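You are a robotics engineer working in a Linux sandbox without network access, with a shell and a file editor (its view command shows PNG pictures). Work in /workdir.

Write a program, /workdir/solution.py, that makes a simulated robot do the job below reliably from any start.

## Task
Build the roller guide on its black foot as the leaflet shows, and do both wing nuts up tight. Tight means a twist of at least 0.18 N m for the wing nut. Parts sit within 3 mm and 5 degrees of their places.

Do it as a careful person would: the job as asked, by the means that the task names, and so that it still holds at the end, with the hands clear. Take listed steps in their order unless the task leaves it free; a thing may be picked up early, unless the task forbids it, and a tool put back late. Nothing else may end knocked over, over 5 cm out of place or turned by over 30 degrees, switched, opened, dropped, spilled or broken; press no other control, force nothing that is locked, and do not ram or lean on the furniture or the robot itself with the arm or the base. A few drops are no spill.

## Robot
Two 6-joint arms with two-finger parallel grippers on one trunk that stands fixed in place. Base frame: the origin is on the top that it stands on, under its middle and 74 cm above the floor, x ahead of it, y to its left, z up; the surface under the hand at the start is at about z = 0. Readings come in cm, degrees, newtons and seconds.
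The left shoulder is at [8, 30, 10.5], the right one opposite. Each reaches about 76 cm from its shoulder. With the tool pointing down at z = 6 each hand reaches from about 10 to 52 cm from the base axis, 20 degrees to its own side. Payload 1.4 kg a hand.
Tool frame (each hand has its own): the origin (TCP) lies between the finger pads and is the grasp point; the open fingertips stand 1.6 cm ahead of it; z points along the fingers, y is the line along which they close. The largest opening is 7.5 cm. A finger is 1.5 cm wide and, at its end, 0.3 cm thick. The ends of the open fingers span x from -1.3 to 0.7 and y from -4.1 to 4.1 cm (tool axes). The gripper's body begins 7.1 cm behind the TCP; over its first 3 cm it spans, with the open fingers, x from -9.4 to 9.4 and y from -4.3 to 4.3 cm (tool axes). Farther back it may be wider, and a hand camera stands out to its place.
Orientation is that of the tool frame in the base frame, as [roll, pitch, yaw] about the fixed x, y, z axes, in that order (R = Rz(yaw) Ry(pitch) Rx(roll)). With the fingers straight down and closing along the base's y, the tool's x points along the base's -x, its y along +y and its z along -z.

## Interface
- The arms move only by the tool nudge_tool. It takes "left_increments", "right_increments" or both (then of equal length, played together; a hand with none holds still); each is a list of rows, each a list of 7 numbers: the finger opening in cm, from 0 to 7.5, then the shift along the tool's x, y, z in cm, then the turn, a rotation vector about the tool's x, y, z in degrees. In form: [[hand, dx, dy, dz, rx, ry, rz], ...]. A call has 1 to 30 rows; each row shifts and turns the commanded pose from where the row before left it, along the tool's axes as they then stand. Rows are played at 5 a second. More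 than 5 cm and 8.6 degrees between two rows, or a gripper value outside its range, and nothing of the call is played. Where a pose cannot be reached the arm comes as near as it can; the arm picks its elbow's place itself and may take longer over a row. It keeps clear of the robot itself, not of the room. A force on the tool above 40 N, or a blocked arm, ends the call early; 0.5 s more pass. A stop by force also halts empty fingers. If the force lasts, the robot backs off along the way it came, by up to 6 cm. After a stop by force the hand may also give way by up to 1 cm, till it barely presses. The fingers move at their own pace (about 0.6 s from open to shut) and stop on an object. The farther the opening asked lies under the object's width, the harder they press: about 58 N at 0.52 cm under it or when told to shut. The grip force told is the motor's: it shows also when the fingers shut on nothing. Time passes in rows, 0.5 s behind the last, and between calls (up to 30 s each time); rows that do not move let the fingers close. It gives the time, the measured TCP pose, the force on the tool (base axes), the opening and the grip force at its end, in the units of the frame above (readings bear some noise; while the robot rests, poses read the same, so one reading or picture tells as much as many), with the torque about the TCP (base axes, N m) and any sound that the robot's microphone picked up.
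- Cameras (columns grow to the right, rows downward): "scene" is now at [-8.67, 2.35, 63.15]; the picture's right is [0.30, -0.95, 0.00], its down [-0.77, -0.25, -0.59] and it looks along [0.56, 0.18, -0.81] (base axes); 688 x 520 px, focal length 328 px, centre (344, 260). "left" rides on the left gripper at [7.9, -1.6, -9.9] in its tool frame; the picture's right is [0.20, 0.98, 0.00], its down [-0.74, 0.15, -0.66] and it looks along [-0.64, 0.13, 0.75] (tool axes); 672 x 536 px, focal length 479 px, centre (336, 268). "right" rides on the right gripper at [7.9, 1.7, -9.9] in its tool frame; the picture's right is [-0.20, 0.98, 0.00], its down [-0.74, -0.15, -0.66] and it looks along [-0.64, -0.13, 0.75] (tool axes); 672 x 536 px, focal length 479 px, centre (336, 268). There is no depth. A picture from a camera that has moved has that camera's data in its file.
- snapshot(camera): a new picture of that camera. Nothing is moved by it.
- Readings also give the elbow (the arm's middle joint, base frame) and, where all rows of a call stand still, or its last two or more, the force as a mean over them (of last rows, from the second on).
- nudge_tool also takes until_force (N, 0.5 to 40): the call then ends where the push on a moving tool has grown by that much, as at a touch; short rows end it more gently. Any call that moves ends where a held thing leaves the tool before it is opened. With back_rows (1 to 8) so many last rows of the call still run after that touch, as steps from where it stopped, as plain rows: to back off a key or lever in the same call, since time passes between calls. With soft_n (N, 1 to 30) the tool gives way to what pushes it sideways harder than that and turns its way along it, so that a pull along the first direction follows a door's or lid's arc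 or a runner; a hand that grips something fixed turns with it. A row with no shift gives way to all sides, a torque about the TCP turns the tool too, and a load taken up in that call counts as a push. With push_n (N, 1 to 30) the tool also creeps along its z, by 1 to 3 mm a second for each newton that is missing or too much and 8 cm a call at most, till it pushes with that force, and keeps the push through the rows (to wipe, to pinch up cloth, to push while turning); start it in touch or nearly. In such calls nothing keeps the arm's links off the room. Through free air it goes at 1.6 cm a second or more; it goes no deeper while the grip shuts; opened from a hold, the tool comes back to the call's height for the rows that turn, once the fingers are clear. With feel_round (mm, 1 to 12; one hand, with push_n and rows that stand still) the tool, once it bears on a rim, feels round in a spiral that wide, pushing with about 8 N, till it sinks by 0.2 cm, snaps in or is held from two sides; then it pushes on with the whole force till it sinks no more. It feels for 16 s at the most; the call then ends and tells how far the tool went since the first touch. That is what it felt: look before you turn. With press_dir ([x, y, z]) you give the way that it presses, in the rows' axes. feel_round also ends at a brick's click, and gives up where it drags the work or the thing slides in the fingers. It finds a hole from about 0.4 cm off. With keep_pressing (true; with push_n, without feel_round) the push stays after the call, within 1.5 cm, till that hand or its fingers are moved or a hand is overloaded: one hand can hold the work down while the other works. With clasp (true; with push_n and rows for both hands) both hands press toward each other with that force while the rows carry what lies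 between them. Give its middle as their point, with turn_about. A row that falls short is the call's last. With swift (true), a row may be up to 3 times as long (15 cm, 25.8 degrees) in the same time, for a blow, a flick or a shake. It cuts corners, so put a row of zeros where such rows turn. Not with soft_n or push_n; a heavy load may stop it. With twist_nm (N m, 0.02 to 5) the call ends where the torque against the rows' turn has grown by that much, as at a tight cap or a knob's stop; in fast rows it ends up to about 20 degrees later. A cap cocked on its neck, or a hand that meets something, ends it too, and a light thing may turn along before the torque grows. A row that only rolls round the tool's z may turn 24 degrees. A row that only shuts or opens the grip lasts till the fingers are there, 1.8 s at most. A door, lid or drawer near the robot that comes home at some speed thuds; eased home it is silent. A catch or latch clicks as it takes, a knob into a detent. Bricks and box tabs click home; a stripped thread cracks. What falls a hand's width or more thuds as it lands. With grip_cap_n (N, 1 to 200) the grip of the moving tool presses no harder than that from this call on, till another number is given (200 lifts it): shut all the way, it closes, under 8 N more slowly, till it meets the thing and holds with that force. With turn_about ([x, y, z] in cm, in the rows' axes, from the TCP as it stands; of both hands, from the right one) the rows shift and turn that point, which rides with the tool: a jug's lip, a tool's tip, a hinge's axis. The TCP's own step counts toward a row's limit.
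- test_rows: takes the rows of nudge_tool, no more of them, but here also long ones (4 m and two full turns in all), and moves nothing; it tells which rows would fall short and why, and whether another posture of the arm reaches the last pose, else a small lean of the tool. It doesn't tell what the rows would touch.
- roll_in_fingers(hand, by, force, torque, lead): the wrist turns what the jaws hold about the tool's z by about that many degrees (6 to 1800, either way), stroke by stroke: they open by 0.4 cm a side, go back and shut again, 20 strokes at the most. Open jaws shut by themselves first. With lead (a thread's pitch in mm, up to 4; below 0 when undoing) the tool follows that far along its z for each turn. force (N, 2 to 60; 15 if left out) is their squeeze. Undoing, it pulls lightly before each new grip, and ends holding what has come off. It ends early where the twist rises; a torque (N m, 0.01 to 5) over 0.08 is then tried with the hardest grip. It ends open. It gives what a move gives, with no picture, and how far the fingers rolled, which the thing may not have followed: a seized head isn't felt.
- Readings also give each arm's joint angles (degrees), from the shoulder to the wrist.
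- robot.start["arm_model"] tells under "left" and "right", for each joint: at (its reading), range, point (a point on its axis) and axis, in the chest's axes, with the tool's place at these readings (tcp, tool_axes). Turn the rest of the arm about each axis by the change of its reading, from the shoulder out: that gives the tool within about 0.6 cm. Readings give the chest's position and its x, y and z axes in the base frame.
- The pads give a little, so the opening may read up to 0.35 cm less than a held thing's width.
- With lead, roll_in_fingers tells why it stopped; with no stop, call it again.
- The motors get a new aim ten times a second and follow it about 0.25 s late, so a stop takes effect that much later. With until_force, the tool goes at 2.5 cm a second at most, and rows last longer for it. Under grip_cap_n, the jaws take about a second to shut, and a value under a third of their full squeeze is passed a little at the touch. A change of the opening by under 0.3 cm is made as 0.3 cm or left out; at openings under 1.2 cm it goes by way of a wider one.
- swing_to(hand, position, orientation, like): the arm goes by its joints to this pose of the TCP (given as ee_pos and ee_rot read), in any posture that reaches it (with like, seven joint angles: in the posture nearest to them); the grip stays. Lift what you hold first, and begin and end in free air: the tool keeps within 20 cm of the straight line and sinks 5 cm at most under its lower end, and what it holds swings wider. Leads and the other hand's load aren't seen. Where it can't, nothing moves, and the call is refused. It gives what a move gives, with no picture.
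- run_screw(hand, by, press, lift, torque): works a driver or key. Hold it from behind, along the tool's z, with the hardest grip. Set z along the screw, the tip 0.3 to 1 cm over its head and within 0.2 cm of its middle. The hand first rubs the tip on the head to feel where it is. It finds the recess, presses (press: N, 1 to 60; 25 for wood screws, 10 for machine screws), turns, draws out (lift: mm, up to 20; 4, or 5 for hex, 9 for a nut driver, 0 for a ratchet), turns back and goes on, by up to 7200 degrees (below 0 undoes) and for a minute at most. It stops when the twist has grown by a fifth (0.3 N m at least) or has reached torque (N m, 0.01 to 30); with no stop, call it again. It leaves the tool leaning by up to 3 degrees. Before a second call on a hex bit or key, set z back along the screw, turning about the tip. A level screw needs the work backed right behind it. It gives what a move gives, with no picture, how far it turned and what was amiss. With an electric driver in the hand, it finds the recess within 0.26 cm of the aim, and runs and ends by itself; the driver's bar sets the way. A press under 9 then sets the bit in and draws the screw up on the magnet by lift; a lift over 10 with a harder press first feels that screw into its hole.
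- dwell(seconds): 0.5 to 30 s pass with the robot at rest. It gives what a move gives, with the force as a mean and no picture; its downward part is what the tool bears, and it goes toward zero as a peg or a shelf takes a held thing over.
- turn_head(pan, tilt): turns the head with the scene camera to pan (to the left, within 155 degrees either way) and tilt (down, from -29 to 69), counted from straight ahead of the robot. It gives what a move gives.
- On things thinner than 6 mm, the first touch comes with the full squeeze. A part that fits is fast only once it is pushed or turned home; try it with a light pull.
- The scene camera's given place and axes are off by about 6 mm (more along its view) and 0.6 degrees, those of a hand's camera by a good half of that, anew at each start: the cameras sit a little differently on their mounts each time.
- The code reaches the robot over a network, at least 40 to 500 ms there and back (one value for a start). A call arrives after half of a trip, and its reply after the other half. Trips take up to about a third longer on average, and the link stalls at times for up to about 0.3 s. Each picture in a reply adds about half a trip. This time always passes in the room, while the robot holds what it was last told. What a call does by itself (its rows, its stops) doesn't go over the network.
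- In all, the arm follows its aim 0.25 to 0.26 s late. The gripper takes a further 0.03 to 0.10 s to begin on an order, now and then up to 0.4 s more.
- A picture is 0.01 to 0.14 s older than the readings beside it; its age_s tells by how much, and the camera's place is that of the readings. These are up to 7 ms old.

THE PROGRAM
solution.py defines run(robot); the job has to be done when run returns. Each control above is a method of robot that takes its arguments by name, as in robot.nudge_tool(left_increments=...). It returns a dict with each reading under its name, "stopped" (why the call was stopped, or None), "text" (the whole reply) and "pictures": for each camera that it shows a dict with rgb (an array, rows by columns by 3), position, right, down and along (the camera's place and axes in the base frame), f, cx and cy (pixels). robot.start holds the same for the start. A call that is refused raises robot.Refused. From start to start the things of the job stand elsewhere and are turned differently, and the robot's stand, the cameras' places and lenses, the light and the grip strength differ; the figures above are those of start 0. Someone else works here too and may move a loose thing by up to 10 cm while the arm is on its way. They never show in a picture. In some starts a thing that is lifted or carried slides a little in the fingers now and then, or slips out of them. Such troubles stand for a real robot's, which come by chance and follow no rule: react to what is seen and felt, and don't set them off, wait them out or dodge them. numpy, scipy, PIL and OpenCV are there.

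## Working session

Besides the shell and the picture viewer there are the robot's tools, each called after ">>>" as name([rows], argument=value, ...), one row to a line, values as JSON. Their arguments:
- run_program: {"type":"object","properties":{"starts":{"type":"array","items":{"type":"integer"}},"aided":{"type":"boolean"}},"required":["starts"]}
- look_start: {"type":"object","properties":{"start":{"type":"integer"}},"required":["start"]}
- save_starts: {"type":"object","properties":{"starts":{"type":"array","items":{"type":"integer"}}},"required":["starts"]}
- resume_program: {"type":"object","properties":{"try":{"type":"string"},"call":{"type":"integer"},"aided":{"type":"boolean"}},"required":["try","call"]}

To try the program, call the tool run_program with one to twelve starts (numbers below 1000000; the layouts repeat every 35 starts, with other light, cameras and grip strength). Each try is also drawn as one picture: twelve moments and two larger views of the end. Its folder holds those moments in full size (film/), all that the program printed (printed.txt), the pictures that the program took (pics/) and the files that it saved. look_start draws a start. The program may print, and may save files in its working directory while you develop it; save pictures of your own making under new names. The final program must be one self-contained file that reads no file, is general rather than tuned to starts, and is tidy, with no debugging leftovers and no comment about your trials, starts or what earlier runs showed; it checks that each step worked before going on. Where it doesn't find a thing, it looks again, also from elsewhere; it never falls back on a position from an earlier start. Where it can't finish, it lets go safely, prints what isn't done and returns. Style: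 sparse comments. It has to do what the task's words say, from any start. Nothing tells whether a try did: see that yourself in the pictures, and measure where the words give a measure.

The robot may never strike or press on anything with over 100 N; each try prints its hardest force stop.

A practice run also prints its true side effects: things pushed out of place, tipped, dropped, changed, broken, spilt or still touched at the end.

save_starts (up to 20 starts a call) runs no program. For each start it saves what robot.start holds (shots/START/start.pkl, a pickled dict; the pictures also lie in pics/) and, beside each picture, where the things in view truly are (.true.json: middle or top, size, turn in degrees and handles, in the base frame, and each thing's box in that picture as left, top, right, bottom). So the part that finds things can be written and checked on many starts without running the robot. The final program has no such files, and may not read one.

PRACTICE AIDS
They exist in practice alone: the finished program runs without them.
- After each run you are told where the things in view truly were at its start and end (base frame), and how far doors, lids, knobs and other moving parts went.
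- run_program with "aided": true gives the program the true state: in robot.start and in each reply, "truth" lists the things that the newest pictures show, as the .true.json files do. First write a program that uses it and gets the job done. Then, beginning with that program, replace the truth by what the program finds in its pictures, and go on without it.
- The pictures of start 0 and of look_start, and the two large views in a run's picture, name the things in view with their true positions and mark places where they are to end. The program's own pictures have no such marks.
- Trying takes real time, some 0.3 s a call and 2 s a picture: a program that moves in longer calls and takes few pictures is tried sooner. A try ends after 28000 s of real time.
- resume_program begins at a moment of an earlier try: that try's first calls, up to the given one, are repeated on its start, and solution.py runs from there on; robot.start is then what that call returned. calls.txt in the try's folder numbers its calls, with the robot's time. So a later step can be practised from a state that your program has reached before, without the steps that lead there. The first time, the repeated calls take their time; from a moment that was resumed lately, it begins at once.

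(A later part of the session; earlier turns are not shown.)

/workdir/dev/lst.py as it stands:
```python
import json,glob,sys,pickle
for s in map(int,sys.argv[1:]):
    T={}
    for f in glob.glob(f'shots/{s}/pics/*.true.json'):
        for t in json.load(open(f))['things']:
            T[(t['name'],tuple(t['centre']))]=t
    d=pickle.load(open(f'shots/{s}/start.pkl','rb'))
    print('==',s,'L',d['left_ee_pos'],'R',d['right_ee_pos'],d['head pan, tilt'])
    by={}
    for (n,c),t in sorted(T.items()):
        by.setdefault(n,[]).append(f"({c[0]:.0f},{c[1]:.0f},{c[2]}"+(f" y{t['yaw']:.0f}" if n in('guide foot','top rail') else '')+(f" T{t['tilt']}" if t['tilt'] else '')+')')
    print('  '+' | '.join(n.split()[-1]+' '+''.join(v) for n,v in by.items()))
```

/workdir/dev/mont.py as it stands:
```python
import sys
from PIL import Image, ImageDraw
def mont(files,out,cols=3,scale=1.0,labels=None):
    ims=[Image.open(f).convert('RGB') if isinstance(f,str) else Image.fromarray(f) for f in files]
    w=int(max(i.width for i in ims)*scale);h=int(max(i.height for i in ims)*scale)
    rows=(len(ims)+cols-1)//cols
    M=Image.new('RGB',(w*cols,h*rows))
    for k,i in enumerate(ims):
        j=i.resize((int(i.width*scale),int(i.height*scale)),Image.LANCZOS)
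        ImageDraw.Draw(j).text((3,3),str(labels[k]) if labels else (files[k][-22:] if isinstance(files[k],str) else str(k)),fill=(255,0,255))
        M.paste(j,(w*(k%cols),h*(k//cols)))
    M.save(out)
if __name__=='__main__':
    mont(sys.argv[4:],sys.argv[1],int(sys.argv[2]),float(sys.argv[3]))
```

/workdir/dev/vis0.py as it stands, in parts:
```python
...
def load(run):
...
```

```bash
cd /workdir; sed -n 330,610p dev/src/k_job.py; cat dev/debug.py dev/harness.py dev/build.sh dev/res.sh
```

```text
    def retrieve(self, arm):
        """Find a part that has slipped out. It may have fallen into its seat."""
        part, seat, place = arm.load, self.vacant()[0], arm.load.middle() * (1, 1, 0)
        if norm(place - self.seat_pose(seat, 0, 0)[:3, 3]) < 3:
            with contextlib.suppress(Lost):
                return self.release(arm, seat, 0)
        arm.load = None
        self.forget(part)
        if not self.search(part.kind, [(place, 4)]):
            raise Lost(f"the {part.kind} has rolled away")

    def stand_clear(self):
        self.recover()
        for arm in self.arms:
            if arm.load and self.holds(arm):
                self.put_aside(arm)
            self.park(arm)

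    def check_foot(self, view):
        self.foot.loosen(slack(0.02, 0, 0, 0.1))
        fit = self.track(view, self.foot, NUDGE, SHOVE)
        if fit.score < 0.45 and fit.length > 300:
            raise Lost("the foot is not where it was")

    def pins(self, seat):
        """The axle that a seat's part must go over, if any."""
        return [part for part in self.built if part.kind == "axle" and part.seat.x == seat.x and seat.kind != "rail"]

    def seat_pose(self, seat, spin, height):
        """The pose of a part on its way to its seat, in line with the axle if there is one."""
        x, y = next((apply(pin.local(), (seat.mouth - 0.6) * Z[None])[0, :2] for pin in self.pins(seat)), (seat.x, 0))
        return self.foot.pose() @ standing(x, y, height, spin)

    def spin_for(self, arm, seat):
        """How the held part is best turned as it goes to its seat, or None."""
        part, foot = arm.load, self.foot.pose()
        grasp = inverse(part.local())
        if seat.kind == "nut":
            stroke = self.stroke(arm, foot, seat.x, [tool_pitch(grasp)], 0.15)
            return stroke and stroke.low + np.pi - tool_yaw(grasp) - heading(foot)
        goals = seat_poses(foot, seat)
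        k, _ = cheapest(arm, putting(goals, grasp), part.width + 1.4, self.obstacles(arm), self.doubt)
        return None if k is None else heading(inverse(foot) @ goals[k])

    def insert(self, arm, seat):
        part, spin = arm.load, self.spin_for(arm, seat)
        part.failures += 1
        if spin is None or part.failures > 4:
            self.put_aside(arm)
            raise Setback(f"the {part.kind} has to be taken anew")

        def holes():
            return apply(part.local(), spots)

        def place():
            return (inverse(self.seat_pose(seat, spin, 0)) @ part.pose())[:3, 3]

        def tool(height):
            return self.seat_pose(seat, spin, height) @ inverse(part.local())

        def check():
            view = self.look(arm)
            self.check_load(arm, view)
            self.check_foot(view)
            for pin in self.pins(seat):
                self.track(view, pin)
            say('   miss', self.miss(part, seat))

        spots, side = np.outer(STUDS if seat.kind == "rail" else (0,), X), 0
        for pin in self.pins(seat):
            pin.loosen(slack(0.01, 0, 0.8))
        self.travel(arm, arm.reach(tool(max(seat.top + 1.8, OVER_PINS))))
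        for offset in OFFSETS:
            check()
            if place()[2] > seat.top + 4:
                self.move(arm, arm.line(tool(seat.top + 3)), 1.5)
            arm.edge_to(arm.lowered(arm.reach(tool(seat.mouth)), holes(), seat.top + 1.3))
            check()
            if place()[2] < seat.top + 0.5:
                continue
            shift = np.r_[offset * (side, 1), 0] @ turn(-tool_yaw(arm.pose()) * Z)
            arm.aim_at(holes(), apply(self.seat_pose(seat, spin, seat.mouth), spots) + shift, 0.06)
            self.move(arm, arm.lowered(arm.q, holes(), max(seat.mouth - 0.85, seat.release)), 0.3)
            say('sunk', offset * (side, 1), self.miss(part, seat), arm.force)
            if seat.kind == "nut":
                return self.start_nut(arm, seat)
            if place()[2] < seat.mouth - 0.45:
                self.move(arm, arm.line(frame(shift) @ tool(seat.release - 0.1)), 0.4)
                check()
                if place()[2] < seat.release + 0.4 and norm(place()[:2]) < 0.45:
                    break
            # A part that seems to stop too high is farther out than it seems.
            side = side or (-1 if place()[2] > seat.mouth - 0.08 else 1)
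            self.move(arm, arm.line(tool(seat.top + 1.3)), 0.8)
        else:
            raise Setback(f"the {part.kind} did not go on")
        self.release(arm, seat, spin)

    def release(self, arm, seat, spin):
        part = arm.load
        self.leave(arm, seat, inverse(self.foot.pose()) @ self.seat_pose(seat, spin, seat.rest),
                   slack(0.06, 0.03, 1.2 if seat.kind == "axle" else 0.5, 0.5 * (seat.kind == "rail")))
        self.rise(arm, 4)
        self.confirm(arm, part)

    def leave(self, arm, seat, pose, sigmas):
        part = self.let_go(arm, pose, sigmas, self.foot)
        part.seat = seat
        self.built.append(part)

    def confirm(self, arm, part):
        """See that a part has come to rest at its seat; one that hangs higher up is loose again."""
        others = self.viewpoints(arm, part.middle(), 2)
        while True:
            view = self.look(arm)
            self.check_foot(view)
            fit = self.track(view, part, slack(0.05, 1.3, 3))
            truly(self, part)
            if fit.score > 0.5 and abs(part.local()[2, 3] - part.seat.rest) < 0.3:
                return
            q = next(others, None)
            if q is None:
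                self.built.remove(part)
                raise (Setback if fit.score > 0.5 else Lost)(f"the {part.kind} is not at its seat")
            self.travel(arm, q, OPEN)

    # ------------------------------------------------------------ wing nuts

    def workable(self, foot, least):
        return all(any(self.stroke(arm, foot, x, least=least) for arm in self.arms) for x in STUDS)

    def make_room(self):
        """Where a nut could not be turned, slide the foot by its rail to the nearest place where both can."""
        foot, rail = self.foot.pose(), next(part for part in self.built if part.kind == "rail")
        if self.workable(foot, 0.4):
            return
        around = self.obstacles(None, self.foot, *self.built)
        around = around[(around[:, 2] < 8) & (norm(around - foot[:3, 3]) < 32)]
        obstacles = {arm: self.obstacles(arm, self.foot, *self.built) for arm in self.arms}
        moves = np.mgrid[-18:19:1.5, -18:19:1.5, 0:1, 0:1, 0:1, -45 * DEG:46 * DEG:15 * DEG].reshape(6, -1).T
        studs = apply(foot @ small(moves), np.outer(STUDS, X))
        reach = np.min([np.abs(norm((studs - arm.base)[..., :2]) - 29) for arm in self.arms], 0)
        moves = moves[np.all((reach < 11) & (norm(studs) > 17), 1)]
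        for move in sorted(moves, key=lambda move: norm(move * (1, 1, 0, 0, 0, 10))):
            way = foot @ small(np.outer(np.linspace(0, 1, 9), move))
            gaps = (np.abs(apply(inverse(way), around)[..., :2]) - (9, 4)).max(2).min(1, initial=9)
            if gaps.min() > min(gaps[0] - 0.1, 1.5) and self.workable(way[-1], 0.7):
                transfer = best_transfer([(*choice, TILTS) for choice in self.choices()], "rail", rail.pose(),
                                         way[-1:] @ rail.local(), obstacles, self.doubt)
                if transfer:
                    return self.slide(rail, transfer, way)
        raise Lost("there is no room to turn the nuts")

    def slide(self, rail, transfer, way):
        arm = transfer.arm
        say('slide', way[0, :2, 3], way[-1, :2, 3], (heading(way[-1]) - heading(way[0])) / DEG, *show(transfer))
        self.ready(arm, rail)
        self.hover(rail, transfer)
        self.check_foot(self.look(arm))
        self.clasp(rail, transfer)
        grasp = inverse(self.foot.pose()) @ arm.pose()
        try:
            self.move(arm, arm.line(*raised(way[1:], -0.3) @ grasp), 0.6)
        finally:
            foot = arm.pose() @ inverse(grasp)
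            self.foot.reset(standing(*foot[:2, 3], 0, heading(foot)), slack(0.4, yaw=3))
        self.recover()
        self.confirm(arm, rail)

    def start_nut(self, arm, seat):
        """Give a nut that has been set on its stud its first half turn."""
        nut = arm.load
        spin = heading(inverse(self.foot.pose()) @ nut.pose())
        poses = self.foot.pose() @ standing(seat.x, 0, 6.25) @ hinge(2, spin - np.linspace(0, np.pi, 27)[1:])
        if not arm.play(arm.lead(arm.reach(poses @ inverse(nut.local())))):
            raise Setback(f"the {arm.name} arm was stopped: {arm.stopped}")
        say('started', self.miss(nut, seat), arm.force, arm.torque)
        self.leave(arm, seat, standing(seat.x, 0, 6.45, heading(inverse(self.foot.pose()) @ nut.pose())),
                   slack(0.03, 0.12, 1.0, 8))
        nut.turned, nut.tight = np.pi, False

    def screw(self, nut):
        """Turn a nut down half a turn at a time, till it is tight. If it moved much, both are tried again."""
        x, turned = nut.seat.x, nut.turned
        strokes = [(cost, arm, self.stroke(arm, self.foot.pose(), x, least=0.2)) for arm, cost in self.choices()]
        strokes = [(cost - stroke.ease, arm, stroke) for cost, arm, stroke in strokes if stroke]
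        if not strokes:
            self.make_room()
            raise Setback("the nut could not be turned where it was")
        _, arm, stroke = min(strokes, key=lambda entry: entry[0])
        self.ready(arm, nut)
        for _ in range(24):
            if self.half_turn(arm, nut, stroke):
                break
        else:
            raise Setback("the nut does not get tight")
        self.rise(arm, 2.5)
        nut.tight = nut.tested = True
        for other in self.nuts() if nut.turned - turned > 70 * DEG else ():
            other.tested = False

    def half_turn(self, arm, nut, stroke):
        """Take a nut by its wings and turn it as far as the wrist goes. True if it got tight."""
        def way(height, yaws):
            return turning(arm, self.foot.pose(), nut.seat.x, height, np.asarray(yaws), stroke.tilt)

        def start():
            return min(stroke.low + 25 * DEG + (heading(nut.pose()) - stroke.low - 25 * DEG) % np.pi, stroke.high)

        def yaw():
            return stroke.low + np.pi / 2 + wrap(tool_yaw(arm.pose()) - stroke.low - np.pi / 2)

        height = max(nut.local()[2, 3], 6.0) + 0.15
        if norm(apply(arm.pose(), PAD[None])[0] - nut.middle()) > 1.5:
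            self.travel(arm, way(height + 2.0, start()), NUT_OPENING)
            self.check_foot(self.look(arm))
        elif arm.grip != NUT_OPENING:
            arm.set_grip(NUT_OPENING)
        self.move(arm, way(height + 0.5, np.linspace(yaw(), start(), 20)), 3.0)
        view = self.look(arm)
        self.check_foot(view)
        self.track(view, nut, slack(0.02, 0.15, 1, 20))
        truly(self, nut)
        self.move(arm, way(height, [start()]), 0.4)
        arm.set_grip(0)
        say('stroke %.1f' % (nut.turned / np.pi), 'z', nut.local()[2, 3], 'from', (start() - stroke.low) / DEG, 'w', arm.opening,
            'pad', apply(inverse(self.foot.pose()) @ arm.pose(), PAD[None])[0] - (nut.seat.x, 0, 0))
        if arm.opening < 0.8:
            self.built.remove(nut)
            raise Lost("the nut is not on its stud")
        before, foot, tight = yaw(), heading(self.foot.pose()), False
        if nut.turned > 8.5 * np.pi or nut.local()[2, 3] < 6.12:
            tight = self.tighten(arm, way(height, np.arange(before, stroke.low - DEG, -4 * DEG)))
        else:
            arm.play(arm.lead(way(height - 0.1, np.linspace(before, stroke.low, int((before - stroke.low) / (7 * DEG)) + 2)[1:])))
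            say('   wound', arm.force, arm.torque)
        angle = before - yaw() - wrap(foot - heading(self.foot.pose()))
        nut.turned += angle
        nut.origin = nut.origin @ standing(0, 0, -0.05 * angle / np.pi * (not tight), -angle)
        nut.loosen(slack(0.005, 0.01, 0.1, 5))
        self.foot.loosen(slack(0.08, 0, 0, 0.8))
        arm.set_grip(NUT_OPENING)
        return tight

    def tighten(self, arm, path):
        """Turn by small steps, pressing the foot down so that it does not turn along. True at full twist."""
        aims, log, tight = path + arm.pushing(path, PAD, PRESS), [], False
        for rows in np.array_split(aims, (len(aims) + 3) // 4):
            if not arm.play(rows):
                raise Setback(f"the {arm.name} arm was stopped: {arm.stopped}")
            twist = arm.torque[2]
            log.append('%.2f' % twist)
            if twist > 0.35:
                before = heading(self.foot.pose())
                self.track(self.look(arm), self.foot, NUDGE, SHOVE, wary=True)
                log.append('(%.1f)' % (wrap(before - heading(self.foot.pose())) / DEG))
                tight = twist > TWIST or wrap(before - heading(self.foot.pose())) > 3 * DEG
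                if tight:
                    break
        say('   tight' if tight else '   gentle', *log, arm.force)
        arm.relax()
        return tight


def run(robot):
    job = Job(robot)
    for stage in (job.build, job.stand_clear):
        try:
            stage()
        except (Setback, robot.Refused) as setback:
            print("Gave up:", setback)
    left = [f"fit a {seat.kind}" for seat in job.vacant()] + ["make sure that a nut is tight" for nut in job.nuts() if not nut.tested]
    print("Not done: " + ", ".join(left) if left else "The guide is built and both nuts are tight.")
def note(body, fit, before, drifted):
    d = gap(body.local(), before)
    say('   see', '%s %.2f/%d/%.1f' % (body.kind, fit.score, fit.length, fit.surprise), np.r_[d[:3] * 10, d[3:] / DEG].round(1), 'DRIFT %.2f' % np.ravel(drifted)[0] if drifted is not None else '')
def show(t):
    return ['none'] if not t else [t.arm.name, 'cost %.1f tilt %.0f' % (t.cost, np.arccos(np.clip(-t.grasp[2, 2], -1, 1)) / DEG), 'goal', t.goal[:3, 3]]
NAMES = {'guide foot': 'foot', 'steel axle': 'axle', 'thrust washer': 'washer', 'bronze bush': 'bush', 'guide roller': 'roller', 'spacer': 'spacer', 'top rail': 'rail', 'wing nut': 'nut'}
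def truly(job, part):
    T = PROXY.truth or []
    f = [t for t in T if t['name'] == 'guide foot']
    if f:
        F = standing(*f[0]['centre'][:2], 0, f[0]['yaw'] * DEG); F = nearest_twin(F, job.foot.pose())
        c = [(apply(inverse(F), np.array([t['centre']]))[0], t) for t in T if NAMES.get(t['name']) == part.kind]
        c = [(p, t) for p, t in c if norm(p[:2] - part.local()[:2, 3]) < 2.5]
        say('TRUE', part.kind, *['%s tilt %s yaw %s' % (p.round(2), t['tilt'], t['yaw']) for p, t in c], 'foot', f[0]['centre'][:2], f[0]['yaw'])
def _miss(job, b, seat):
    P = inverse(job.seat_pose(seat, 0, 0)) @ b.pose(); return np.r_[P[:3, 3] * 10, P[:2, 2] / DEG].round(1)
Job.miss = _miss


# ======== development harness
import pickle as _pickle, sys as _sys, types as _types, traceback as _tb, time as _time, os as _os
np.set_printoptions(precision=3, suppress=True, linewidth=200)
_mod = _types.ModuleType('job'); _sys.modules['job'] = _mod
for _k, _v in list(globals().items()):
    if isinstance(_v, type) and _v.__module__ == __name__:
        _v.__module__ = 'job'; setattr(_mod, _k, _v)
LOG = []
class Proxy:
    def __init__(s, robot):
        s.robot, s.start, s.Refused, s.n, s.truth, s.time = robot, robot.start, robot.Refused, 0, robot.start.get('truth'), robot.start.get('time', 0)
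        s.rec('start', {}, robot.start)
    def rec(s, name, kw, r):
        d = {k: v for k, v in r.items() if k != 'pictures'}
        d['pictures'] = {c: {a: b for a, b in p.items() if a != 'rgb'} for c, p in r.get('pictures', {}).items()}
        d['call'], d['kw'], d['n'] = name, kw, s.n
        LOG.append(d)
        if r.get('truth'): s.truth = r['truth']
        s.time = r.get('time', s.time); s.text = r.get('text')
        if r.get('stopped'): say('STOP', r['stopped'][:90])
    def __getattr__(s, name):
        def call(**kw):
            s.n += 1
            try: r = getattr(s.robot, name)(**kw)
            except s.Refused as e:
                LOG.append(dict(call=name, kw=kw, n=s.n, refused=str(e), pictures={})); say('REFUSED', name, e); raise
            s.rec(name, kw, r)
            return r
        return call
PROXY = None
def say(*a):
    a = ['%3d %4.0f' % (PROXY.n, PROXY.time) if PROXY else ''] + [('%.2f' % x if isinstance(x, float) else x) for x in a]
    with open('say.txt', 'a') as f: print(*a, file=f)
    if a[1] in ('cpu',): print(*a)
class _P(_pickle.Pickler):
    def persistent_id(s, o): return 'robot' if isinstance(o, Proxy) else None
class _U(_pickle.Unpickler):
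    def persistent_load(s, k): return PROXY
def keep(job):
    with open('state%03d.pkl' % PROXY.n, 'wb') as f: _P(f).dump(job)
def restore(path):
    with open(path, 'rb') as f: j = _U(f).load()
    for b, s in zip(j.built, SEATS): b.seat = getattr(b, 'seat', None) or s
    for b in j.bodies: b.tight = getattr(b, 'tight', False); b.seat = getattr(b, 'seat', None); b.tested = getattr(b, 'tested', False)
    for a in j.arms: a.shyness = getattr(a, 'shyness', .5); a.note(PROXY.last); a.aim = None
    return j
def resumed(robot):
    import glob
    robot.last = robot.start
    if 'left_ee_pos' not in robot.start: robot.last = robot.dwell(seconds=0.5)
    return restore(RESUME)
if 'RESUME' in globals(): _Job, Job = Job, resumed
_main = run
def run(robot):
    global PROXY
    PROXY = Proxy(robot); t = _time.process_time()
    try: _main(PROXY)
    except Exception: _tb.print_exc(file=_sys.stdout)
    finally:
        _pickle.dump(LOG, open('log.pkl', 'wb')); say('cpu', _time.process_time() - t)
#!/bin/bash
# build.sh [extra.py ...]: development build with the harness
cd /workdir; cat dev/src/*.py dev/debug.py "$@" dev/harness.py > solution.py; python -m py_compile solution.py
#!/bin/bash
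# res.sh state.pkl : build that resumes from a saved state
echo "RESUME='/workdir/$1'" > /workdir/dev/res.py; /workdir/dev/build.sh dev/res.py "${@:2}"
```

```bash
cd /workdir; ls runs | tail -14; grep -v "   see\|   aim" runs/026_start12/say.txt | sed -n '/^2[3-9][0-9] /p' | cut -c1-220 | head -60; sed -n 240,275p runs/026_start12/calls.txt | cut -c1-200
```

```text
024_start32
025_start32
026_start0
026_start10
026_start12
026_start14
026_start15
026_start17
026_start21
026_start3
026_start30
026_start32
026_start33
026_start4
247  552 replan left cost 15.0 tilt 30 goal [29.757  4.226  4.008]
252  603 replan left cost 13.7 tilt 30 goal [29.759  4.225  4.008]
253  634 SETBACK the left arm was stopped: left hand out of reach, approached as far as the arm can
255  638 plan bush [53.361 -1.467  1.4  ] left cost 1.1 tilt 30 goal [29.759  4.225  4.008]
257  643 replan left cost 1.1 tilt 30 goal [29.786  4.173  4.008]
261  651 at grasp [ 0.408  2.082 -0.375]
262  653 shut 1.27 [-1.37  0.87  0.35]
264  655 in hand [ 0.725 -0.033  0.091  0.18   0.109  0.029]
266  660    miss [-1.1  0.7 81.5  0.5  0.7]
268  664    miss [-1.3  1.5 68.6  1.1  1.2]
275  681 sunk [0. 0.] [ 0.8  1.  49.8 -0.9 -0.9] [-2.5   1.63 -0.15]
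277  683    miss [-0.7 -0.1 38.5 -0.1 -0.1]
280  687 TRUE bush [0.  0.  3.3] tilt 0 yaw 108.0 foot [29.7, 4.3] 78.00
280  687 plan bush [ 9.902 19.662  1.4  ] left cost 19.5 tilt 30 goal [30.502  7.785  4.021]
282  723 replan left cost 18.9 tilt 30 goal [30.501  7.783  4.021]
283  754 SETBACK the left arm was stopped: left hand out of reach, approached as far as the arm can
285  758 plan bush [ 9.906 19.659  1.4  ] right cost 20.9 tilt 50 goal [30.501  7.783  4.021]
290  810 replan right cost 23.2 tilt 52 goal [30.507  7.768  4.018]
293  844 REFUSED swing_to it found no way there; nothing moved
293  844 SETBACK it found no way there; nothing moved
294  844 REFUSED swing_to it found no way there; nothing moved
294  844 SETBACK it found no way there; nothing moved
295  844 REFUSED swing_to it found no way there; nothing moved
295  844 SETBACK it found no way there; nothing moved
296  844 REFUSED swing_to it found no way there; nothing moved
296  844 SETBACK it found no way there; nothing moved
297  844 REFUSED swing_to it found no way there; nothing moved
297  844 SETBACK it found no way there; nothing moved
298  844 REFUSED swing_to it found no way there; nothing moved
298  844 SETBACK it found no way there; nothing moved
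299  844 REFUSED swing_to it found no way there; nothing moved
299  844 cpu 290.68
240 535.4 s snapshot
241 539.8 s nudge_tool
242 540.1 s snapshot
243 543.2 s nudge_tool
244 543.5 s snapshot
245 547.8 s nudge_tool
246 551.7 s nudge_tool
247 552.0 s snapshot
248 588.4 s nudge_tool
249 594.6 s nudge_tool
250 598.7 s nudge_tool
251 602.8 s nudge_tool
252 603.1 s snapshot
253 634.5 s nudge_tool
254 635.5 s swing_to
255 638.0 s nudge_tool
256 643.4 s nudge_tool
257 643.8 s snapshot
258 646.4 s nudge_tool
259 648.6 s nudge_tool
260 651.1 s nudge_tool
261 651.4 s snapshot
262 652.8 s nudge_tool
263 655.1 s nudge_tool
264 655.4 s snapshot
265 660.5 s nudge_tool
266 660.8 s snapshot
267 663.5 s nudge_tool
268 663.8 s snapshot
269 666.6 s nudge_tool
270 668.8 s nudge_tool
271 671.1 s nudge_tool
272 673.3 s nudge_tool
273 675.5 s nudge_tool
274 677.7 s nudge_tool
275 680.8 s nudge_tool
```

```bash
cd /workdir; grep -v "   aim" runs/026_start17/say.txt | awk '$1>=370 && $1<=400' | cut -c1-220 | head -50; echo ...; grep -v "   see\|   aim" runs/026_start17/say.txt | awk '$1>=520' | cut -c1-200 | head -70
```

```text
370  693    see rail 0.83/1491/0.7 [ 0. -0. -0.  0. -0. -0.] 
370  693    see foot 0.96/274/1.1 [ 0.2 -0.1  0.  -0.  -0.  -0. ] 
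370  693    miss [-2.3 -0.1 74.8 -0.8  0.5]
379  712 sunk [0. 0.] [-2.8 -0.  56.9  0.8 -0.5] [0.01 0.28 0.12]
381  715    see rail 0.82/1398/0.6 [-0.4 -0.1  0.3 -0.1 -0.2  0. ] DRIFT 0.10
381  715    see foot 0.93/693/1.3 [-0.2  0.1  0.   0.  -0.   0.1] 
381  715    miss [-0.8 -0.2 48.8  0.2  0.1]
384  718    see foot 0.92/588/3.6 [ 0.2 -0.5 -0.   0.  -0.  -0.1] 
384  718    see rail 0.85/1237/1.4 [-0.3 -0.5  0.2 -0.2  0.1  0.1] 
384  718 TRUE rail [ 0.1  -0.02  5.4 ] tilt 0 yaw -81.0 foot [12.6, 10.0] -81.00
384  718 slide [11.617  9.774] [15.029  7.253] 15.00 right cost 0.2 tilt 10 goal [15.094  7.22   4.828]
386  721    see foot 0.96/544/2.4 [ 0.2  0.3 -0.   0.  -0.   0.1] 
388  724    see rail 0.79/1640/2.0 [-0.   0.   0.  -0.2  0.  -0. ] 
388  724 at grasp [-1.046 -0.674 -0.129]
389  726 shut 3.08 [0.28 0.29 2.39]
394  733    see foot 0.94/668/2.5 [-0.8 -0.6  0.  -0.  -0.1 -0.9] 
394  733    see rail 0.81/1617/2.7 [-0.3  0.  -0.  -0.1 -0.   0. ] 
394  733 TRUE rail [-0.04 -0.09  5.4 ] tilt 0 yaw -67.0 foot [14.5, 8.8] -67.00
394  733 plan nut [38.386 16.534  0.851] left cost 3.1 tilt 0 goal [16.1    2.714  6.088]
398  751    see nut 0.76/351/0.8 [-0.2 -0.1  0.  -0.   0.  -0.1] 
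398  751 replan left cost 2.3 tilt 0 goal [16.103  2.715  6.087]
400  754    see nut 0.66/442/0.6 [-0.1  0.   0.  -0.  -0.   0.1] 
400  754 at grasp [1.051 0.895 0.373]
...
523 1014 TRUE nut [-6.28  0.06  6.8 ] tilt 0 yaw 21.0 foot [14.5, 9.0] -67.00
525 1018 stroke 12.0 z 6.20 from 181.52 w 1.19 pad [0.068 0.03  6.706]
533 1027    tight 0.12 0.15 0.30 0.32 0.49 (0.2) 0.70 (0.2) [ 0.9  4.  16.8]
536 1031 slide [13.651  8.259] [15.608  7.44 ] 0.00 left cost 0.0 tilt 0 goal [15.641  7.366  4.811]
540 1037 at grasp [ 0.999 -0.834  0.395]
541 1038 shut 3.08 [0.52 0.95 2.26]
546 1044 TRUE rail [-0.  -0.   5.4] tilt 0 yaw -67.0 foot [15.2, 8.8] -67.00
546 1044 plan nut [43.706 19.253  0.85 ] none
548 1049 replan none
548 1049 SETBACK no way to take the nut
548 1049 slide [14.342  8.322] [14.929  6.942] 0.00 left cost 0.0 tilt 0 goal [15.019  6.915  4.814]
552 1056 at grasp [2.1   0.02  0.361]
553 1057 shut 3.08 [0.04 0.07 2.69]
558 1063 TRUE rail [-0.  -0.   5.4] tilt 0 yaw -67.0 foot [15.2, 8.8] -67.00
558 1063 plan nut [43.703 19.326  0.849] none
560 1068 replan none
560 1068 SETBACK no way to take the nut
560 1068 slide [14.31   8.327] [14.896  6.946] 0.00 left cost 0.1 tilt 0 goal [14.987  6.927  4.808]
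564 1075 at grasp [1.242 0.702 0.944]
565 1076 shut 3.08 [-0.02  0.79  2.05]
570 1082 TRUE rail [-0.04 -0.09  5.4 ] tilt 0 yaw -67.0 foot [15.2, 8.8] -67.00
570 1082 plan nut [43.696 19.364  0.849] none
572 1086 replan none
572 1086 SETBACK no way to take the nut
572 1086 slide [14.305  8.384] [14.891  7.003] 0.00 left cost 1.7 tilt 0 goal [14.983  6.988  4.806]
576 1093 at grasp [3.147 0.01  0.742]
577 1094 shut 3.08 [ 0.91 -0.09  2.69]
582 1100 TRUE rail [-0.04 -0.09  5.4 ] tilt 0 yaw -67.0 foot [15.2, 8.8] -67.00
584 1103 spotted spacer [6.839 3.916 1.6  ] 0.78
584 1103 spotted axle [17.944 12.192  0.4  ] 0.58
586 1106 spotted axle [17.516 12.961  0.4  ] 0.64
586 1106 spotted axle [19.723  6.783  0.4  ] 0.51
586 1106 spotted spacer [10.887 15.599  3.2  ] 0.75
586 1106 spotted nut [ 8.271 15.047  2.45 ] 0.48
588 1110 spotted nut [18.388  2.254  2.132] 0.66
588 1110 spotted axle [19.605  8.398  0.4  ] 0.67
588 1110 spotted nut [21.169  4.626  0.85 ] 0.49
588 1110 spotted nut [10.564 15.728  2.45 ] 0.69
588 1110 plan nut [20.389  4.197  0.85 ] none
590 1116 spotted axle [12.844  2.976  2.   ] 0.69
590 1116 spotted axle [19.76   7.239  0.4  ] 0.45
590 1116 replan none
590 1116 SETBACK no way to take the nut
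590 1116 slide [14.339  8.273] [14.921  6.89 ] 0.00 left cost 0.0 tilt 0 goal [15.014  6.885  4.814]
594 1122 at grasp [0.625 0.045 0.767]
595 1123 shut 3.08 [ 0.55 -0.57  3.05]
600 1128 TRUE rail [-0.04 -0.09  5.4 ] tilt 0 yaw -67.0 foot [15.2, 8.8] -67.00
600 1128 plan nut [20.294  4.152  0.849] none
602 1131 spotted axle [19.223  8.372  0.4  ] 0.47
602 1131 SETBACK no nut where one was expected
602 1131 slide [14.318  8.386] [14.901  7.004] 0.00 left cost 1.7 tilt 0 goal [14.986  6.995  4.805]
606 1137 at grasp [ 0.93  -0.088  1.394]
607 1139 shut 3.08 [-0.09  0.85  2.  ]
612 1145 TRUE rail [-0.  -0.   5.4] tilt 0 yaw -67.0 foot [15.2, 8.8] -67.00
614 1147 spotted axle [17.958 12.206  0.4  ] 0.59
616 1151 spotted axle [17.527 12.976  0.4  ] 0.63
616 1151 spotted axle [19.587  7.092  0.4  ] 0.53
616 1151 spotted spacer [10.878 15.617  3.2  ] 0.78
616 1151 spotted nut [ 8.268 14.535  2.45 ] 0.47
618 1154 spotted nut [19.964  2.861  2.45 ] 0.56
618 1154 spotted axle [19.621  8.414  0.4  ] 0.67
618 1154 spotted nut [18.179 12.374  0.85 ] 0.50
618 1154 spotted nut [21.184  4.645  0.85 ] 0.50
624 1168 spotted axle [17.375  9.22   0.4  ] 0.55
629 1187 spotted spacer [14.547  0.463  2.25 ] 0.50
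631 1191 spotted axle [19.306  0.088  0.4  ] 0.59
631 1191 spotted nut [15.21   0.242  2.132] 0.66
636 1213 spotted nut [-6.41  15.087  0.85 ] 0.62
682 1364 spotted axle [48.64  50.978  0.4  ] 0.49
708 1431 spotted axle [ -2.504 -49.679   0.4  ] 0.67
```

```bash
cd /workdir/dev; cat lib.py | head -80; cat > /tmp/a.py <<'E'
import pickle,numpy as np
np.set_printoptions(precision=2,suppress=True,linewidth=200)
L=pickle.load(open('/workdir/runs/026_start17/log.pkl','rb'))
for d in L:
    if 552<=d['n']<=558 and d['call']!='snapshot':
        print(d['n'],d['call'],{k:(len(v),np.array(v)[:,1:4].sum(0)) if 'incr' in k else v for k,v in d['kw'].items()},d.get('left_ee_pos'),d.get('left_ee_rot'),d.get('left_contact_force'),d.get('stopped'))
L=pickle.load(open('/workdir/runs/026_start12/log.pkl','rb'))
for d in L:
    if (d['n'] in (248,249,250,251,253,254) or 281<=d['n']<=294) and d['call']!='snapshot':
        print(d['n'],d['call'],{k:(len(v),np.array(v)[:,1:4].sum(0)) if 'incr' in k else v for k,v in d['kw'].items()})
        for a in ('left','right'): print('    ',a,d.get(a+'_ee_pos'),d.get(a+'_ee_rot'),d.get(a+'_joint angles'),d.get(a+'_contact_force'))
        print('    ',d.get('stopped'),[(k,d[k]) for k in d if 'reach' in k], d.get('refused'))
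E
python /tmp/a.py
```

```text
import glob,sys,pickle,json
sys.path.insert(0,'/workdir/dev')
from mont import mont
from PIL import Image
exec(compile(''.join(open(f).read() for f in sorted(glob.glob('/workdir/dev/src/*.py'))),'/workdir/dev/all.py','exec'))
open('/workdir/dev/all.py','w').write(''.join(open(f).read() for f in sorted(glob.glob('/workdir/dev/src/*.py'))))
np.set_printoptions(precision=3,suppress=True,linewidth=200)
def rgb(f): return np.array(Image.open(f).convert('RGB'))
def start(s): return pickle.load(open(f'/workdir/shots/{s}/start.pkl','rb'))
def loadrun(run):
    L=pickle.load(open(run+'/log.pkl','rb')); fs=sorted((f for f in glob.glob(run+'/pics/*.png') if '/000_' not in f),key=lambda f:int(f.split('/')[-1].split('_')[0]))
    for h,p in L[0]['pictures'].items(): p['rgb']=rgb(f'{run}/pics/000_{h}.png')
    out=[];last=None;k=0
    for d in L[1:]:
        if d['pictures']:
            (h,pd),=d['pictures'].items(); out.append(dict(pd,file=fs[k],hand=h,rd=last,n=d['n'],truth=d.get('truth')));k+=1
        else:last=d
    return L,out
def pic(d): return Picture(dict(d,rgb=rgb(d['file'])))
def draw(picture,items,S=3,box=None,gamma=1):
    im=(255*(picture.rgb/255)**gamma).astype(np.uint8)
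    px=[(Outline(picture,sh,T,sc).pixels) for sh,T,sc in items]
    if box is None:
        a=np.vstack(px); c=(a.min(0)+a.max(0))/2; r=(a.max(0)-a.min(0)).max()/2+12; box=np.r_[c-r,c+r]
    x0,y0,x1,y1=np.array(box).astype(int)
    im=np.pad(im,((400,400),(400,400),(0,0)))[y0+400:y1+400,x0+400:x1+400]
    if S>20:S=S/(x1-x0)
    im=cv2.resize(im,None,fx=S,fy=S,interpolation=cv2.INTER_CUBIC)
    for k,p in enumerate(px):
        for u in p: cv2.circle(im,tuple((((u-[x0,y0]+.5)*S-.5)*16).astype(int)),14,[(255,0,0),(0,255,0),(0,255,255)][k%3],-1,cv2.LINE_AA,4)
    return im
exec(open('/workdir/dev/debug.py').read())
def say(*a):print(*[('%.2f' % x if isinstance(x, float) else x) for x in a])
def keep(j):pass
PROXY=None

import types as _types
_mod = _types.ModuleType('job'); sys.modules['job'] = _mod
for _k, _v in list(globals().items()):
    if isinstance(_v, type): setattr(_mod, _k, _v)
class _U(pickle.Unpickler):
    def persistent_load(s, k): return None
def state(path): return _U(open(path,'rb')).load()
def shot(run,n): return next(d for d in loadrun(run)[1] if d['n']==n)
553 nudge_tool {'left_increments': (1, array([0., 0., 0.]))} [15.62, 9.44, 7.16] [-179.5, -2.1, 111.9] [0.1, 0.0, 3.2] None
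554 nudge_tool {'left_increments': (7, array([-1.52,  0.06, -0.18]))} [15.6, 9.32, 7.23] [-179.4, -4.9, 112.1] [-2.4, 5.6, 0.4] None
555 nudge_tool {'left_increments': (1, array([ 1.47, -0.11, -0.28]))} [15.62, 9.49, 7.26] [-179.4, -5.4, 112.1] [0.1, 0.8, -1.3] None
556 nudge_tool {'left_increments': (1, array([0., 0., 0.]))} [15.61, 9.44, 7.25] [-179.4, -5.3, 112.0] [0.2, 0.0, 0.9] None
557 nudge_tool {'left_increments': (6, array([ 0.34,  0.13, -2.88]))} [15.71, 9.44, 9.54] [-179.4, -5.5, 112.1] [0.2, 0.6, -2.1] None
248 nudge_tool {'right_increments': (27, array([ 15.92, -41.94, -33.11]))}
     left [-8.6, 61.34, 21.22] [-179.8, 20.6, -65.3] [-115.1, 10.0, 0.0, 73.5, 75.9, 89.6, -0.4] [0.7, -0.3, -0.6]
     right [22.1, -30.7, 27.97] [-179.5, 34.3, 177.7] [-1.9, -32.1, 0.0, 92.1, 85.7, 90.7, 0.4] [0.3, 1.9, -0.8]
     None [] None
249 nudge_tool {'right_increments': (27, array([-11.39, -31.91,  14.3 ]))}
     left [-8.61, 61.35, 21.22] [-179.8, 20.6, -65.3] [-115.1, 10.0, 0.0, 73.5, 75.9, 89.6, -0.4] [-0.3, -1.9, -0.3]
     right [-8.43, -61.19, 20.94] [179.8, 20.1, 65.2] [-114.9, 9.8, 0.0, 74.2, 75.8, 89.7, -0.2] [0.5, 3.5, -1.7]
     None [] None
250 nudge_tool {'left_increments': (16, array([ 19.66, -39.9 ,   0.43]))}
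     left [26.51, 38.98, 16.52] [-173.9, 5.6, -143.3] [-29.1, -6.3, 0.0, 101.0, 79.1, 84.7, 7.6] [2.8, 1.9, 2.5]
     right [-8.43, -61.22, 20.96] [179.8, 20.1, 65.2] [-114.9, 9.9, 0.0, 74.2, 75.8, 89.7, -0.2] [-0.1, 3.5, -2.8]
     None [] None
251 nudge_tool {'left_increments': (16, array([ 18.12, -17.49,  12.44]))}
     left [10.81, 19.57, 8.12] [179.2, -32.6, 151.4] [46.6, 4.4, 0.0, 124.6, 82.5, 81.2, 15.3] [-2.6, -0.2, 0.8]
     right [-8.43, -61.24, 20.97] [179.8, 20.2, 65.3] [-114.9, 9.9, 0.0, 74.1, 75.8, 89.7, -0.2] [-0.5, 2.0, -2.4]
     None [] None
253 nudge_tool {'left_increments': (10, array([-2.14, -0.18,  4.89]))}
     left [10.61, 19.68, 7.19] [179.1, -32.9, 151.3] [46.8, 5.3, 0.0, 126.2, 80.3, 81.2, 15.3] [1.0, 0.1, 0.6]
     right [-8.46, -61.46, 21.04] [179.7, 20.4, 65.0] [-114.8, 10.1, 0.0, 73.7, 75.8, 89.7, 0.1] [0.9, 1.5, -1.7]
     None [('left hand out of reach, approached as far as the arm can', "row 2 (row 2: the arm would meet the robot's body; short by 0.3 cm and 0.0 degrees)")] None
254 swing_to {'hand': 'left', 'position': [10.610000000000001, 19.679999999999996, 7.189999999999994], 'orientation': [179.1, -32.899999999999984, 151.3], 'like': [46.8, 5.3, 0.0, 126.2, 80.3, 81.2, 15.3]}
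     left [10.64, 19.7, 7.21] [179.1, -32.9, 151.4] [46.7, 5.2, 0.0, 126.2, 80.4, 81.2, 15.3] [-0.3, -0.1, 0.1]
     right [-8.46, -61.46, 21.04] [179.7, 20.4, 65.0] [-114.8, 10.1, 0.0, 73.6, 75.8, 89.7, 0.1] [0.7, 2.7, -1.6]
     None [] None
281 nudge_tool {'left_increments': (21, array([18.55, -2.6 , -4.76]))}
     left [10.94, 19.59, 8.0] [179.3, -32.2, 151.3] [46.4, 4.4, 0.0, 124.6, 82.1, 81.4, 15.0] [-2.1, 1.6, 0.2]
     right [-8.49, -61.61, 21.04] [179.8, 20.6, 65.0] [-114.8, 10.4, 0.0, 73.4, 75.6, 89.8, 0.2] [0.2, 0.8, -0.5]
     None [] None
283 nudge_tool {'left_increments': (9, array([-2.13, -0.18,  4.89]))}
     left [10.74, 19.7, 7.21] [179.1, -32.4, 151.3] [46.6, 5.0, 0.0, 126.1, 80.3, 81.4, 15.2] [-0.1, 0.1, 2.2]
     right [-8.51, -61.63, 21.02] [179.8, 20.6, 65.0] [-114.7, 10.4, 0.0, 73.4, 75.6, 89.9, 0.2] [-0.2, 0.1, -0.5]
     None [('left hand out of reach, approached as far as the arm can', "row 2 (row 2: the arm would meet the robot's body; short by 0.7 cm and 0.0 degrees)")] None
284 swing_to {'hand': 'left', 'position': [10.740000000000004, 19.700000000000003, 7.209999999999992], 'orientation': [179.1, -32.399999999999984, 151.3], 'like': [46.6, 5.0, 0.0, 126.1, 80.3, 81.4, 15.2]}
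     left [10.73, 19.71, 7.23] [179.1, -32.4, 151.2] [46.6, 5.0, 0.0, 126.1, 80.3, 81.4, 15.2] [1.0, 0.0, -0.1]
     right [-8.51, -61.63, 21.02] [179.8, 20.6, 65.0] [-114.7, 10.4, 0.0, 73.4, 75.6, 89.9, 0.2] [0.5, 0.4, 0.9]
     None [] None
285 nudge_tool {'left_increments': (6, array([ 1.56,  0.14, -2.7 ]))}
     left [10.84, 19.7, 9.96] [179.3, -32.1, 151.2] [46.5, 2.2, 0.0, 122.0, 86.8, 81.5, 15.0] [0.6, -0.1, -1.8]
     right [-8.51, -61.64, 21.02] [179.8, 20.6, 65.0] [-114.7, 10.4, 0.0, 73.4, 75.6, 89.9, 0.2] [-0.4, 0.5, -0.4]
     None [] None
286 nudge_tool {'left_increments': (23, array([ -5.7 ,  25.24, -20.44]))}
     left [18.98, 40.19, 28.29] [179.8, 35.2, -141.5] [-37.7, -31.8, 0.0, 91.5, 85.0, 90.7, 0.7] [-1.4, 1.5, -3.6]
     right [-8.51, -61.66, 21.01] [179.8, 20.6, 65.0] [-114.7, 10.4, 0.0, 73.4, 75.6, 89.9, 0.3] [0.5, 0.5, -0.4]
     None [] None
287 nudge_tool {'left_increments': (23, array([-11.98,  21.79,  14.71]))}
     left [-8.57, 61.4, 21.06] [-179.7, 20.3, -64.9] [-115.0, 10.3, 0.0, 73.4, 76.0, 89.7, 0.0] [2.1, -2.8, -3.3]
     right [-8.52, -61.66, 21.0] [179.8, 20.6, 65.0] [-114.7, 10.5, 0.0, 73.4, 75.6, 89.9, 0.3] [0.3, 0.7, 0.6]
     None [] None
288 nudge_tool {'right_increments': (25, array([-25.  ,  69.38,  23.18]))}
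     left [-8.58, 61.42, 21.09] [-179.7, 20.4, -64.9] [-115.0, 10.3, 0.0, 73.3, 76.0, 89.7, 0.0] [1.7, -3.1, -3.1]
     right [49.55, -29.09, 17.29] [176.8, 34.9, -138.8] [-5.3, 23.1, 0.0, 68.2, 65.4, 63.1, -41.8] [1.6, 0.2, 2.2]
     None [] None
289 nudge_tool {'right_increments': (24, array([-37.65,  35.66,  44.89]))}
     left [-8.58, 61.45, 21.1] [-179.7, 20.4, -64.9] [-115.0, 10.3, 0.0, 73.3, 76.0, 89.7, 0.0] [0.8, -3.0, -1.1]
     right [11.1, 19.98, 9.12] [-173.3, 48.4, -23.2] [73.7, 39.9, 0.0, 64.6, 58.3, 43.7, -72.6] [-0.6, -3.6, 0.1]
     None [] None
291 nudge_tool {'right_increments': (5, array([1.08, 0.44, 0.38]))}
     left [-8.62, 61.57, 21.13] [-179.7, 20.6, -64.9] [-115.0, 10.5, 0.0, 73.0, 75.9, 89.7, 0.1] [0.9, -1.9, -0.4]
     right [11.0, 19.62, 7.95] [-175.5, 48.2, -24.8] [73.7, 40.4, 0.0, 66.1, 57.8, 43.6, -72.7] [-2.1, -2.8, 0.0]
     None [] None
292 nudge_tool {'right_increments': (8, array([0.31, 0.12, 1.76]))}
     left [-8.63, 61.57, 21.13] [-179.7, 20.6, -64.9] [-115.0, 10.5, 0.0, 73.0, 75.9, 89.7, 0.1] [1.3, -1.1, -0.6]
     right [10.6, 20.48, 7.18] [-168.7, 51.9, -19.9] [73.5, 37.7, 0.0, 74.6, 45.8, 40.6, -71.0] [1.0, 1.8, 0.9]
     None [('right hand out of reach, approached as far as the arm can', "row 4 (row 4: the arm would meet the robot's body; short by 0.6 cm and 1.0 degrees)")] None
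293 swing_to {'hand': 'right', 'position': [10.59999999999999, 20.479999999999997, 7.1800000000000015], 'orientation': [-168.7, 51.900000000000006, -19.900000000000023], 'like': [73.5, 37.7, 0.0, 74.6, 45.8, 40.6, -71.0]}
     left None None None None
     right None None None None
     None [] it found no way there; nothing moved
294 swing_to {'hand': 'right', 'position': [10.59999999999999, 20.479999999999997, 7.1800000000000015], 'orientation': [-168.7, 51.900000000000006, -19.900000000000023], 'like': [73.5, 37.7, 0.0, 74.6, 45.8, 40.6, -71.0]}
     left None None None None
     right None None None None
     None [] it found no way there; nothing moved
```

```bash
cd /workdir; ls runs/026_start12/ runs/026_start12/film | head -60; python dev/lst.py 12 17
```

```text
runs/026_start12/:
calls.txt
film
film.png
log.pkl
pics
printed.txt
say.txt
solution.py
state055.pkl
state087.pkl
state146.pkl
state167.pkl
state186.pkl
state204.pkl
state225.pkl
state280.pkl

runs/026_start12/film:
00_0s.png
01_24s.png
02_57s.png
03_84s.png
04_130s.png
05_164s.png
06_235s.png
07_292s.png
08_412s.png
09_535s.png
10_793s.png
11_846s.png
== 12 L [39.84, 29.55, 12.89] R [39.88, -29.46, 12.63] [0.7, 58.7]
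  bush (10,20,1.4)(22,18,1.4)(53,-1,1.4) | foot (30,4,3.4 y78) | roller (15,-9,1.3)(25,-19,1.3)(41,16,1.3) | spacer (27,-25,1.6)(28,-36,1.6) | axle (51,26,3.1)(52,30,3.1)(53,35,3.1) | washer (35,38,1.9)(35,33,1.9)(35,28,1.9) | rail (50,-22,0.6 y-83)
== 17 L [39.69, 29.47, 11.63] R [39.85, -29.46, 12.12] [15.0, 59.5]
  stand (45,50,1.1) | bush (25,26,1.4)(34,20,1.4)(54,55,1.4) | foot (13,10,3.4 y-81) | roller (22,-22,1.3)(28,13,1.3)(44,11,1.3) | spacer (28,20,1.6)(29,28,1.6) | axle (44,46,3.1) | washer (19,48,1.9)(22,53,1.9) | rail (55,-16,0.6 y-173) | nut (39,17,0.9)(44,20,0.9)
```

View /workdir/runs/026_start12/film/10_793s.png

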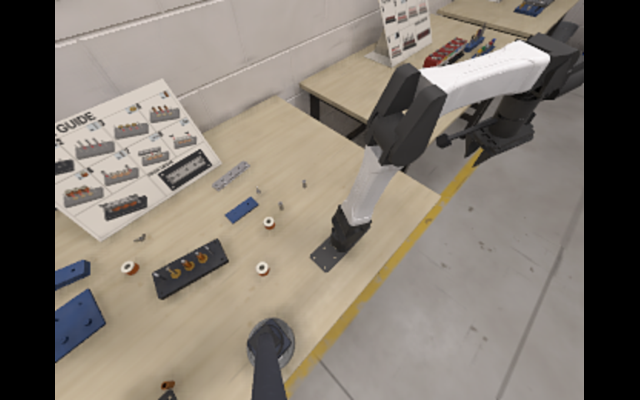

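```bash
cd /workdir; ls runs/026_start17/film; python dev/lst.py $(seq 0 34) | cut -c1-420 | grep -v "^==" | awk '{print NR-1, $0}' | grep -o "^[0-9]* \|bush [^|]*\|foot [^|]*" | tr '\n' ' ' | sed 's/ \([0-9]*\)  /\n\1 /g' | head -40
```

```text
00_0s.png
01_46s.png
02_101s.png
03_184s.png
04_300s.png
05_465s.png
06_577s.png
07_713s.png
08_885s.png
09_1154s.png
10_1431s.png
11_1520s.png
0  bush (31,28,1.4)(64,33,0.7 T90)  foot (40,23,3.4 y-135) 
1 bush (25,56,1.4)(48,24,1.4)  foot (34,29,3.4 y-69) 
2 bush (20,21,1.4)(22,1,1.4)(49,12,1.4)  foot (39,12,3.4 y84) 
3 bush (19,27,1.4)(46,20,1.4)  foot (15,9,3.4 y-117) 
4 bush (33,44,2.2)(34,14,1.4)(40,17,1.4)  foot (30,25,3.4 y-171) 
5 bush (45,13,1.4)(46,19,1.4)  foot (27,17,3.4 y74) 
6 bush (34,7,1.4)(52,21,1.4)  foot (32,20,3.4 y98) 
7 bush (30,2,1.4)(35,6,1.4)  foot (32,20,3.4 y92) 
8 bush (29,60,1.4)(33,62,1.4)(43,36,1.4)  foot (40,23,3.4 y167) 
9 bush (32,19,1.4)(42,18,1.4)(42,9,1.4)  foot (28,2,3.4 y144) 
10 bush (26,35,1.4)(28,-1,1.4)(51,29,1.4)  foot (20,10,3.4 y-146) 
11 bush (37,17,1.4)(38,25,1.4)  foot (20,12,3.4 y128) 
12 bush (10,20,1.4)(22,18,1.4)(53,-1,1.4)  foot (30,4,3.4 y78) 
13 bush (12,20,1.4)(22,35,1.4)  foot (37,22,3.4 y180) 
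14 bush (16,30,1.4)(35,10,1.4)(37,5,1.4)  foot (22,18,3.4 y15) 
15 bush (18,34,1.4)(46,37,1.4)(48,58,1.4)  foot (35,28,3.4 y-163) 
16 bush (32,25,1.4)(37,19,1.4)(41,7,1.4)  foot (21,7,3.4 y86) 
17 bush (25,26,1.4)(34,20,1.4)(54,55,1.4)  foot (13,10,3.4 y-81) 
18 bush (25,55,1.4)(32,26,1.4)(42,33,1.4)  foot (24,12,3.4 y100) 
19 bush (31,9,1.4)(45,16,1.4)  foot (28,19,3.4 y-169) 
20 bush (18,22,1.4)(28,22,1.4)(33,35,1.4)  foot (23,11,3.4 y172) 
21 bush (35,29,2.2)(41,30,0.7 T90)  foot (19,23,3.4 y92) 
22 bush (20,25,1.4)(44,4,1.4)  foot (24,14,3.4 y-8) 
23 bush (29,30,1.4)(45,26,1.4)  foot (32,19,3.4 y3) 
24 bush (40,41,1.4)(43,26,1.4)(50,27,1.4)  foot (34,20,3.4 y100) 
25 bush (28,29,1.4)  foot (37,15,3.4 y0) 
26 bush (37,8,1.4)(37,13,1.4)(44,-5,1.4)  foot (18,9,3.4 y51) 
27 bush (14,24,1.4)(30,8,1.4)(37,8,1.4)  foot (28,-2,3.4 y-14) 
28 bush (36,46,1.4)(40,11,1.4)(66,32,1.4)  foot (50,14,3.4 y-53) 
29 bush (9,15,1.4)(40,22,1.4)(43,8,1.4)  foot (30,6,3.4 y-157) 
30 bush (19,16,1.4)(21,22,1.4)(31,32,2.2)  foot (36,13,3.4 y-2) 
31 bush (18,13,1.4)(29,21,1.4)(40,25,1.4)  foot (33,7,3.4 y102) 
32 bush (49,23,1.4)(61,16,1.4)(74,34,1.4)  foot (37,31,3.4 y-33) 
33 bush (27,39,1.4)(49,27,2.2)  foot (38,20,3.4 y-42) 
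34 bush (18,29,1.4)(20,24,1.4)(52,27,1.4)  foot (30,14,3.4 y-91)  
```

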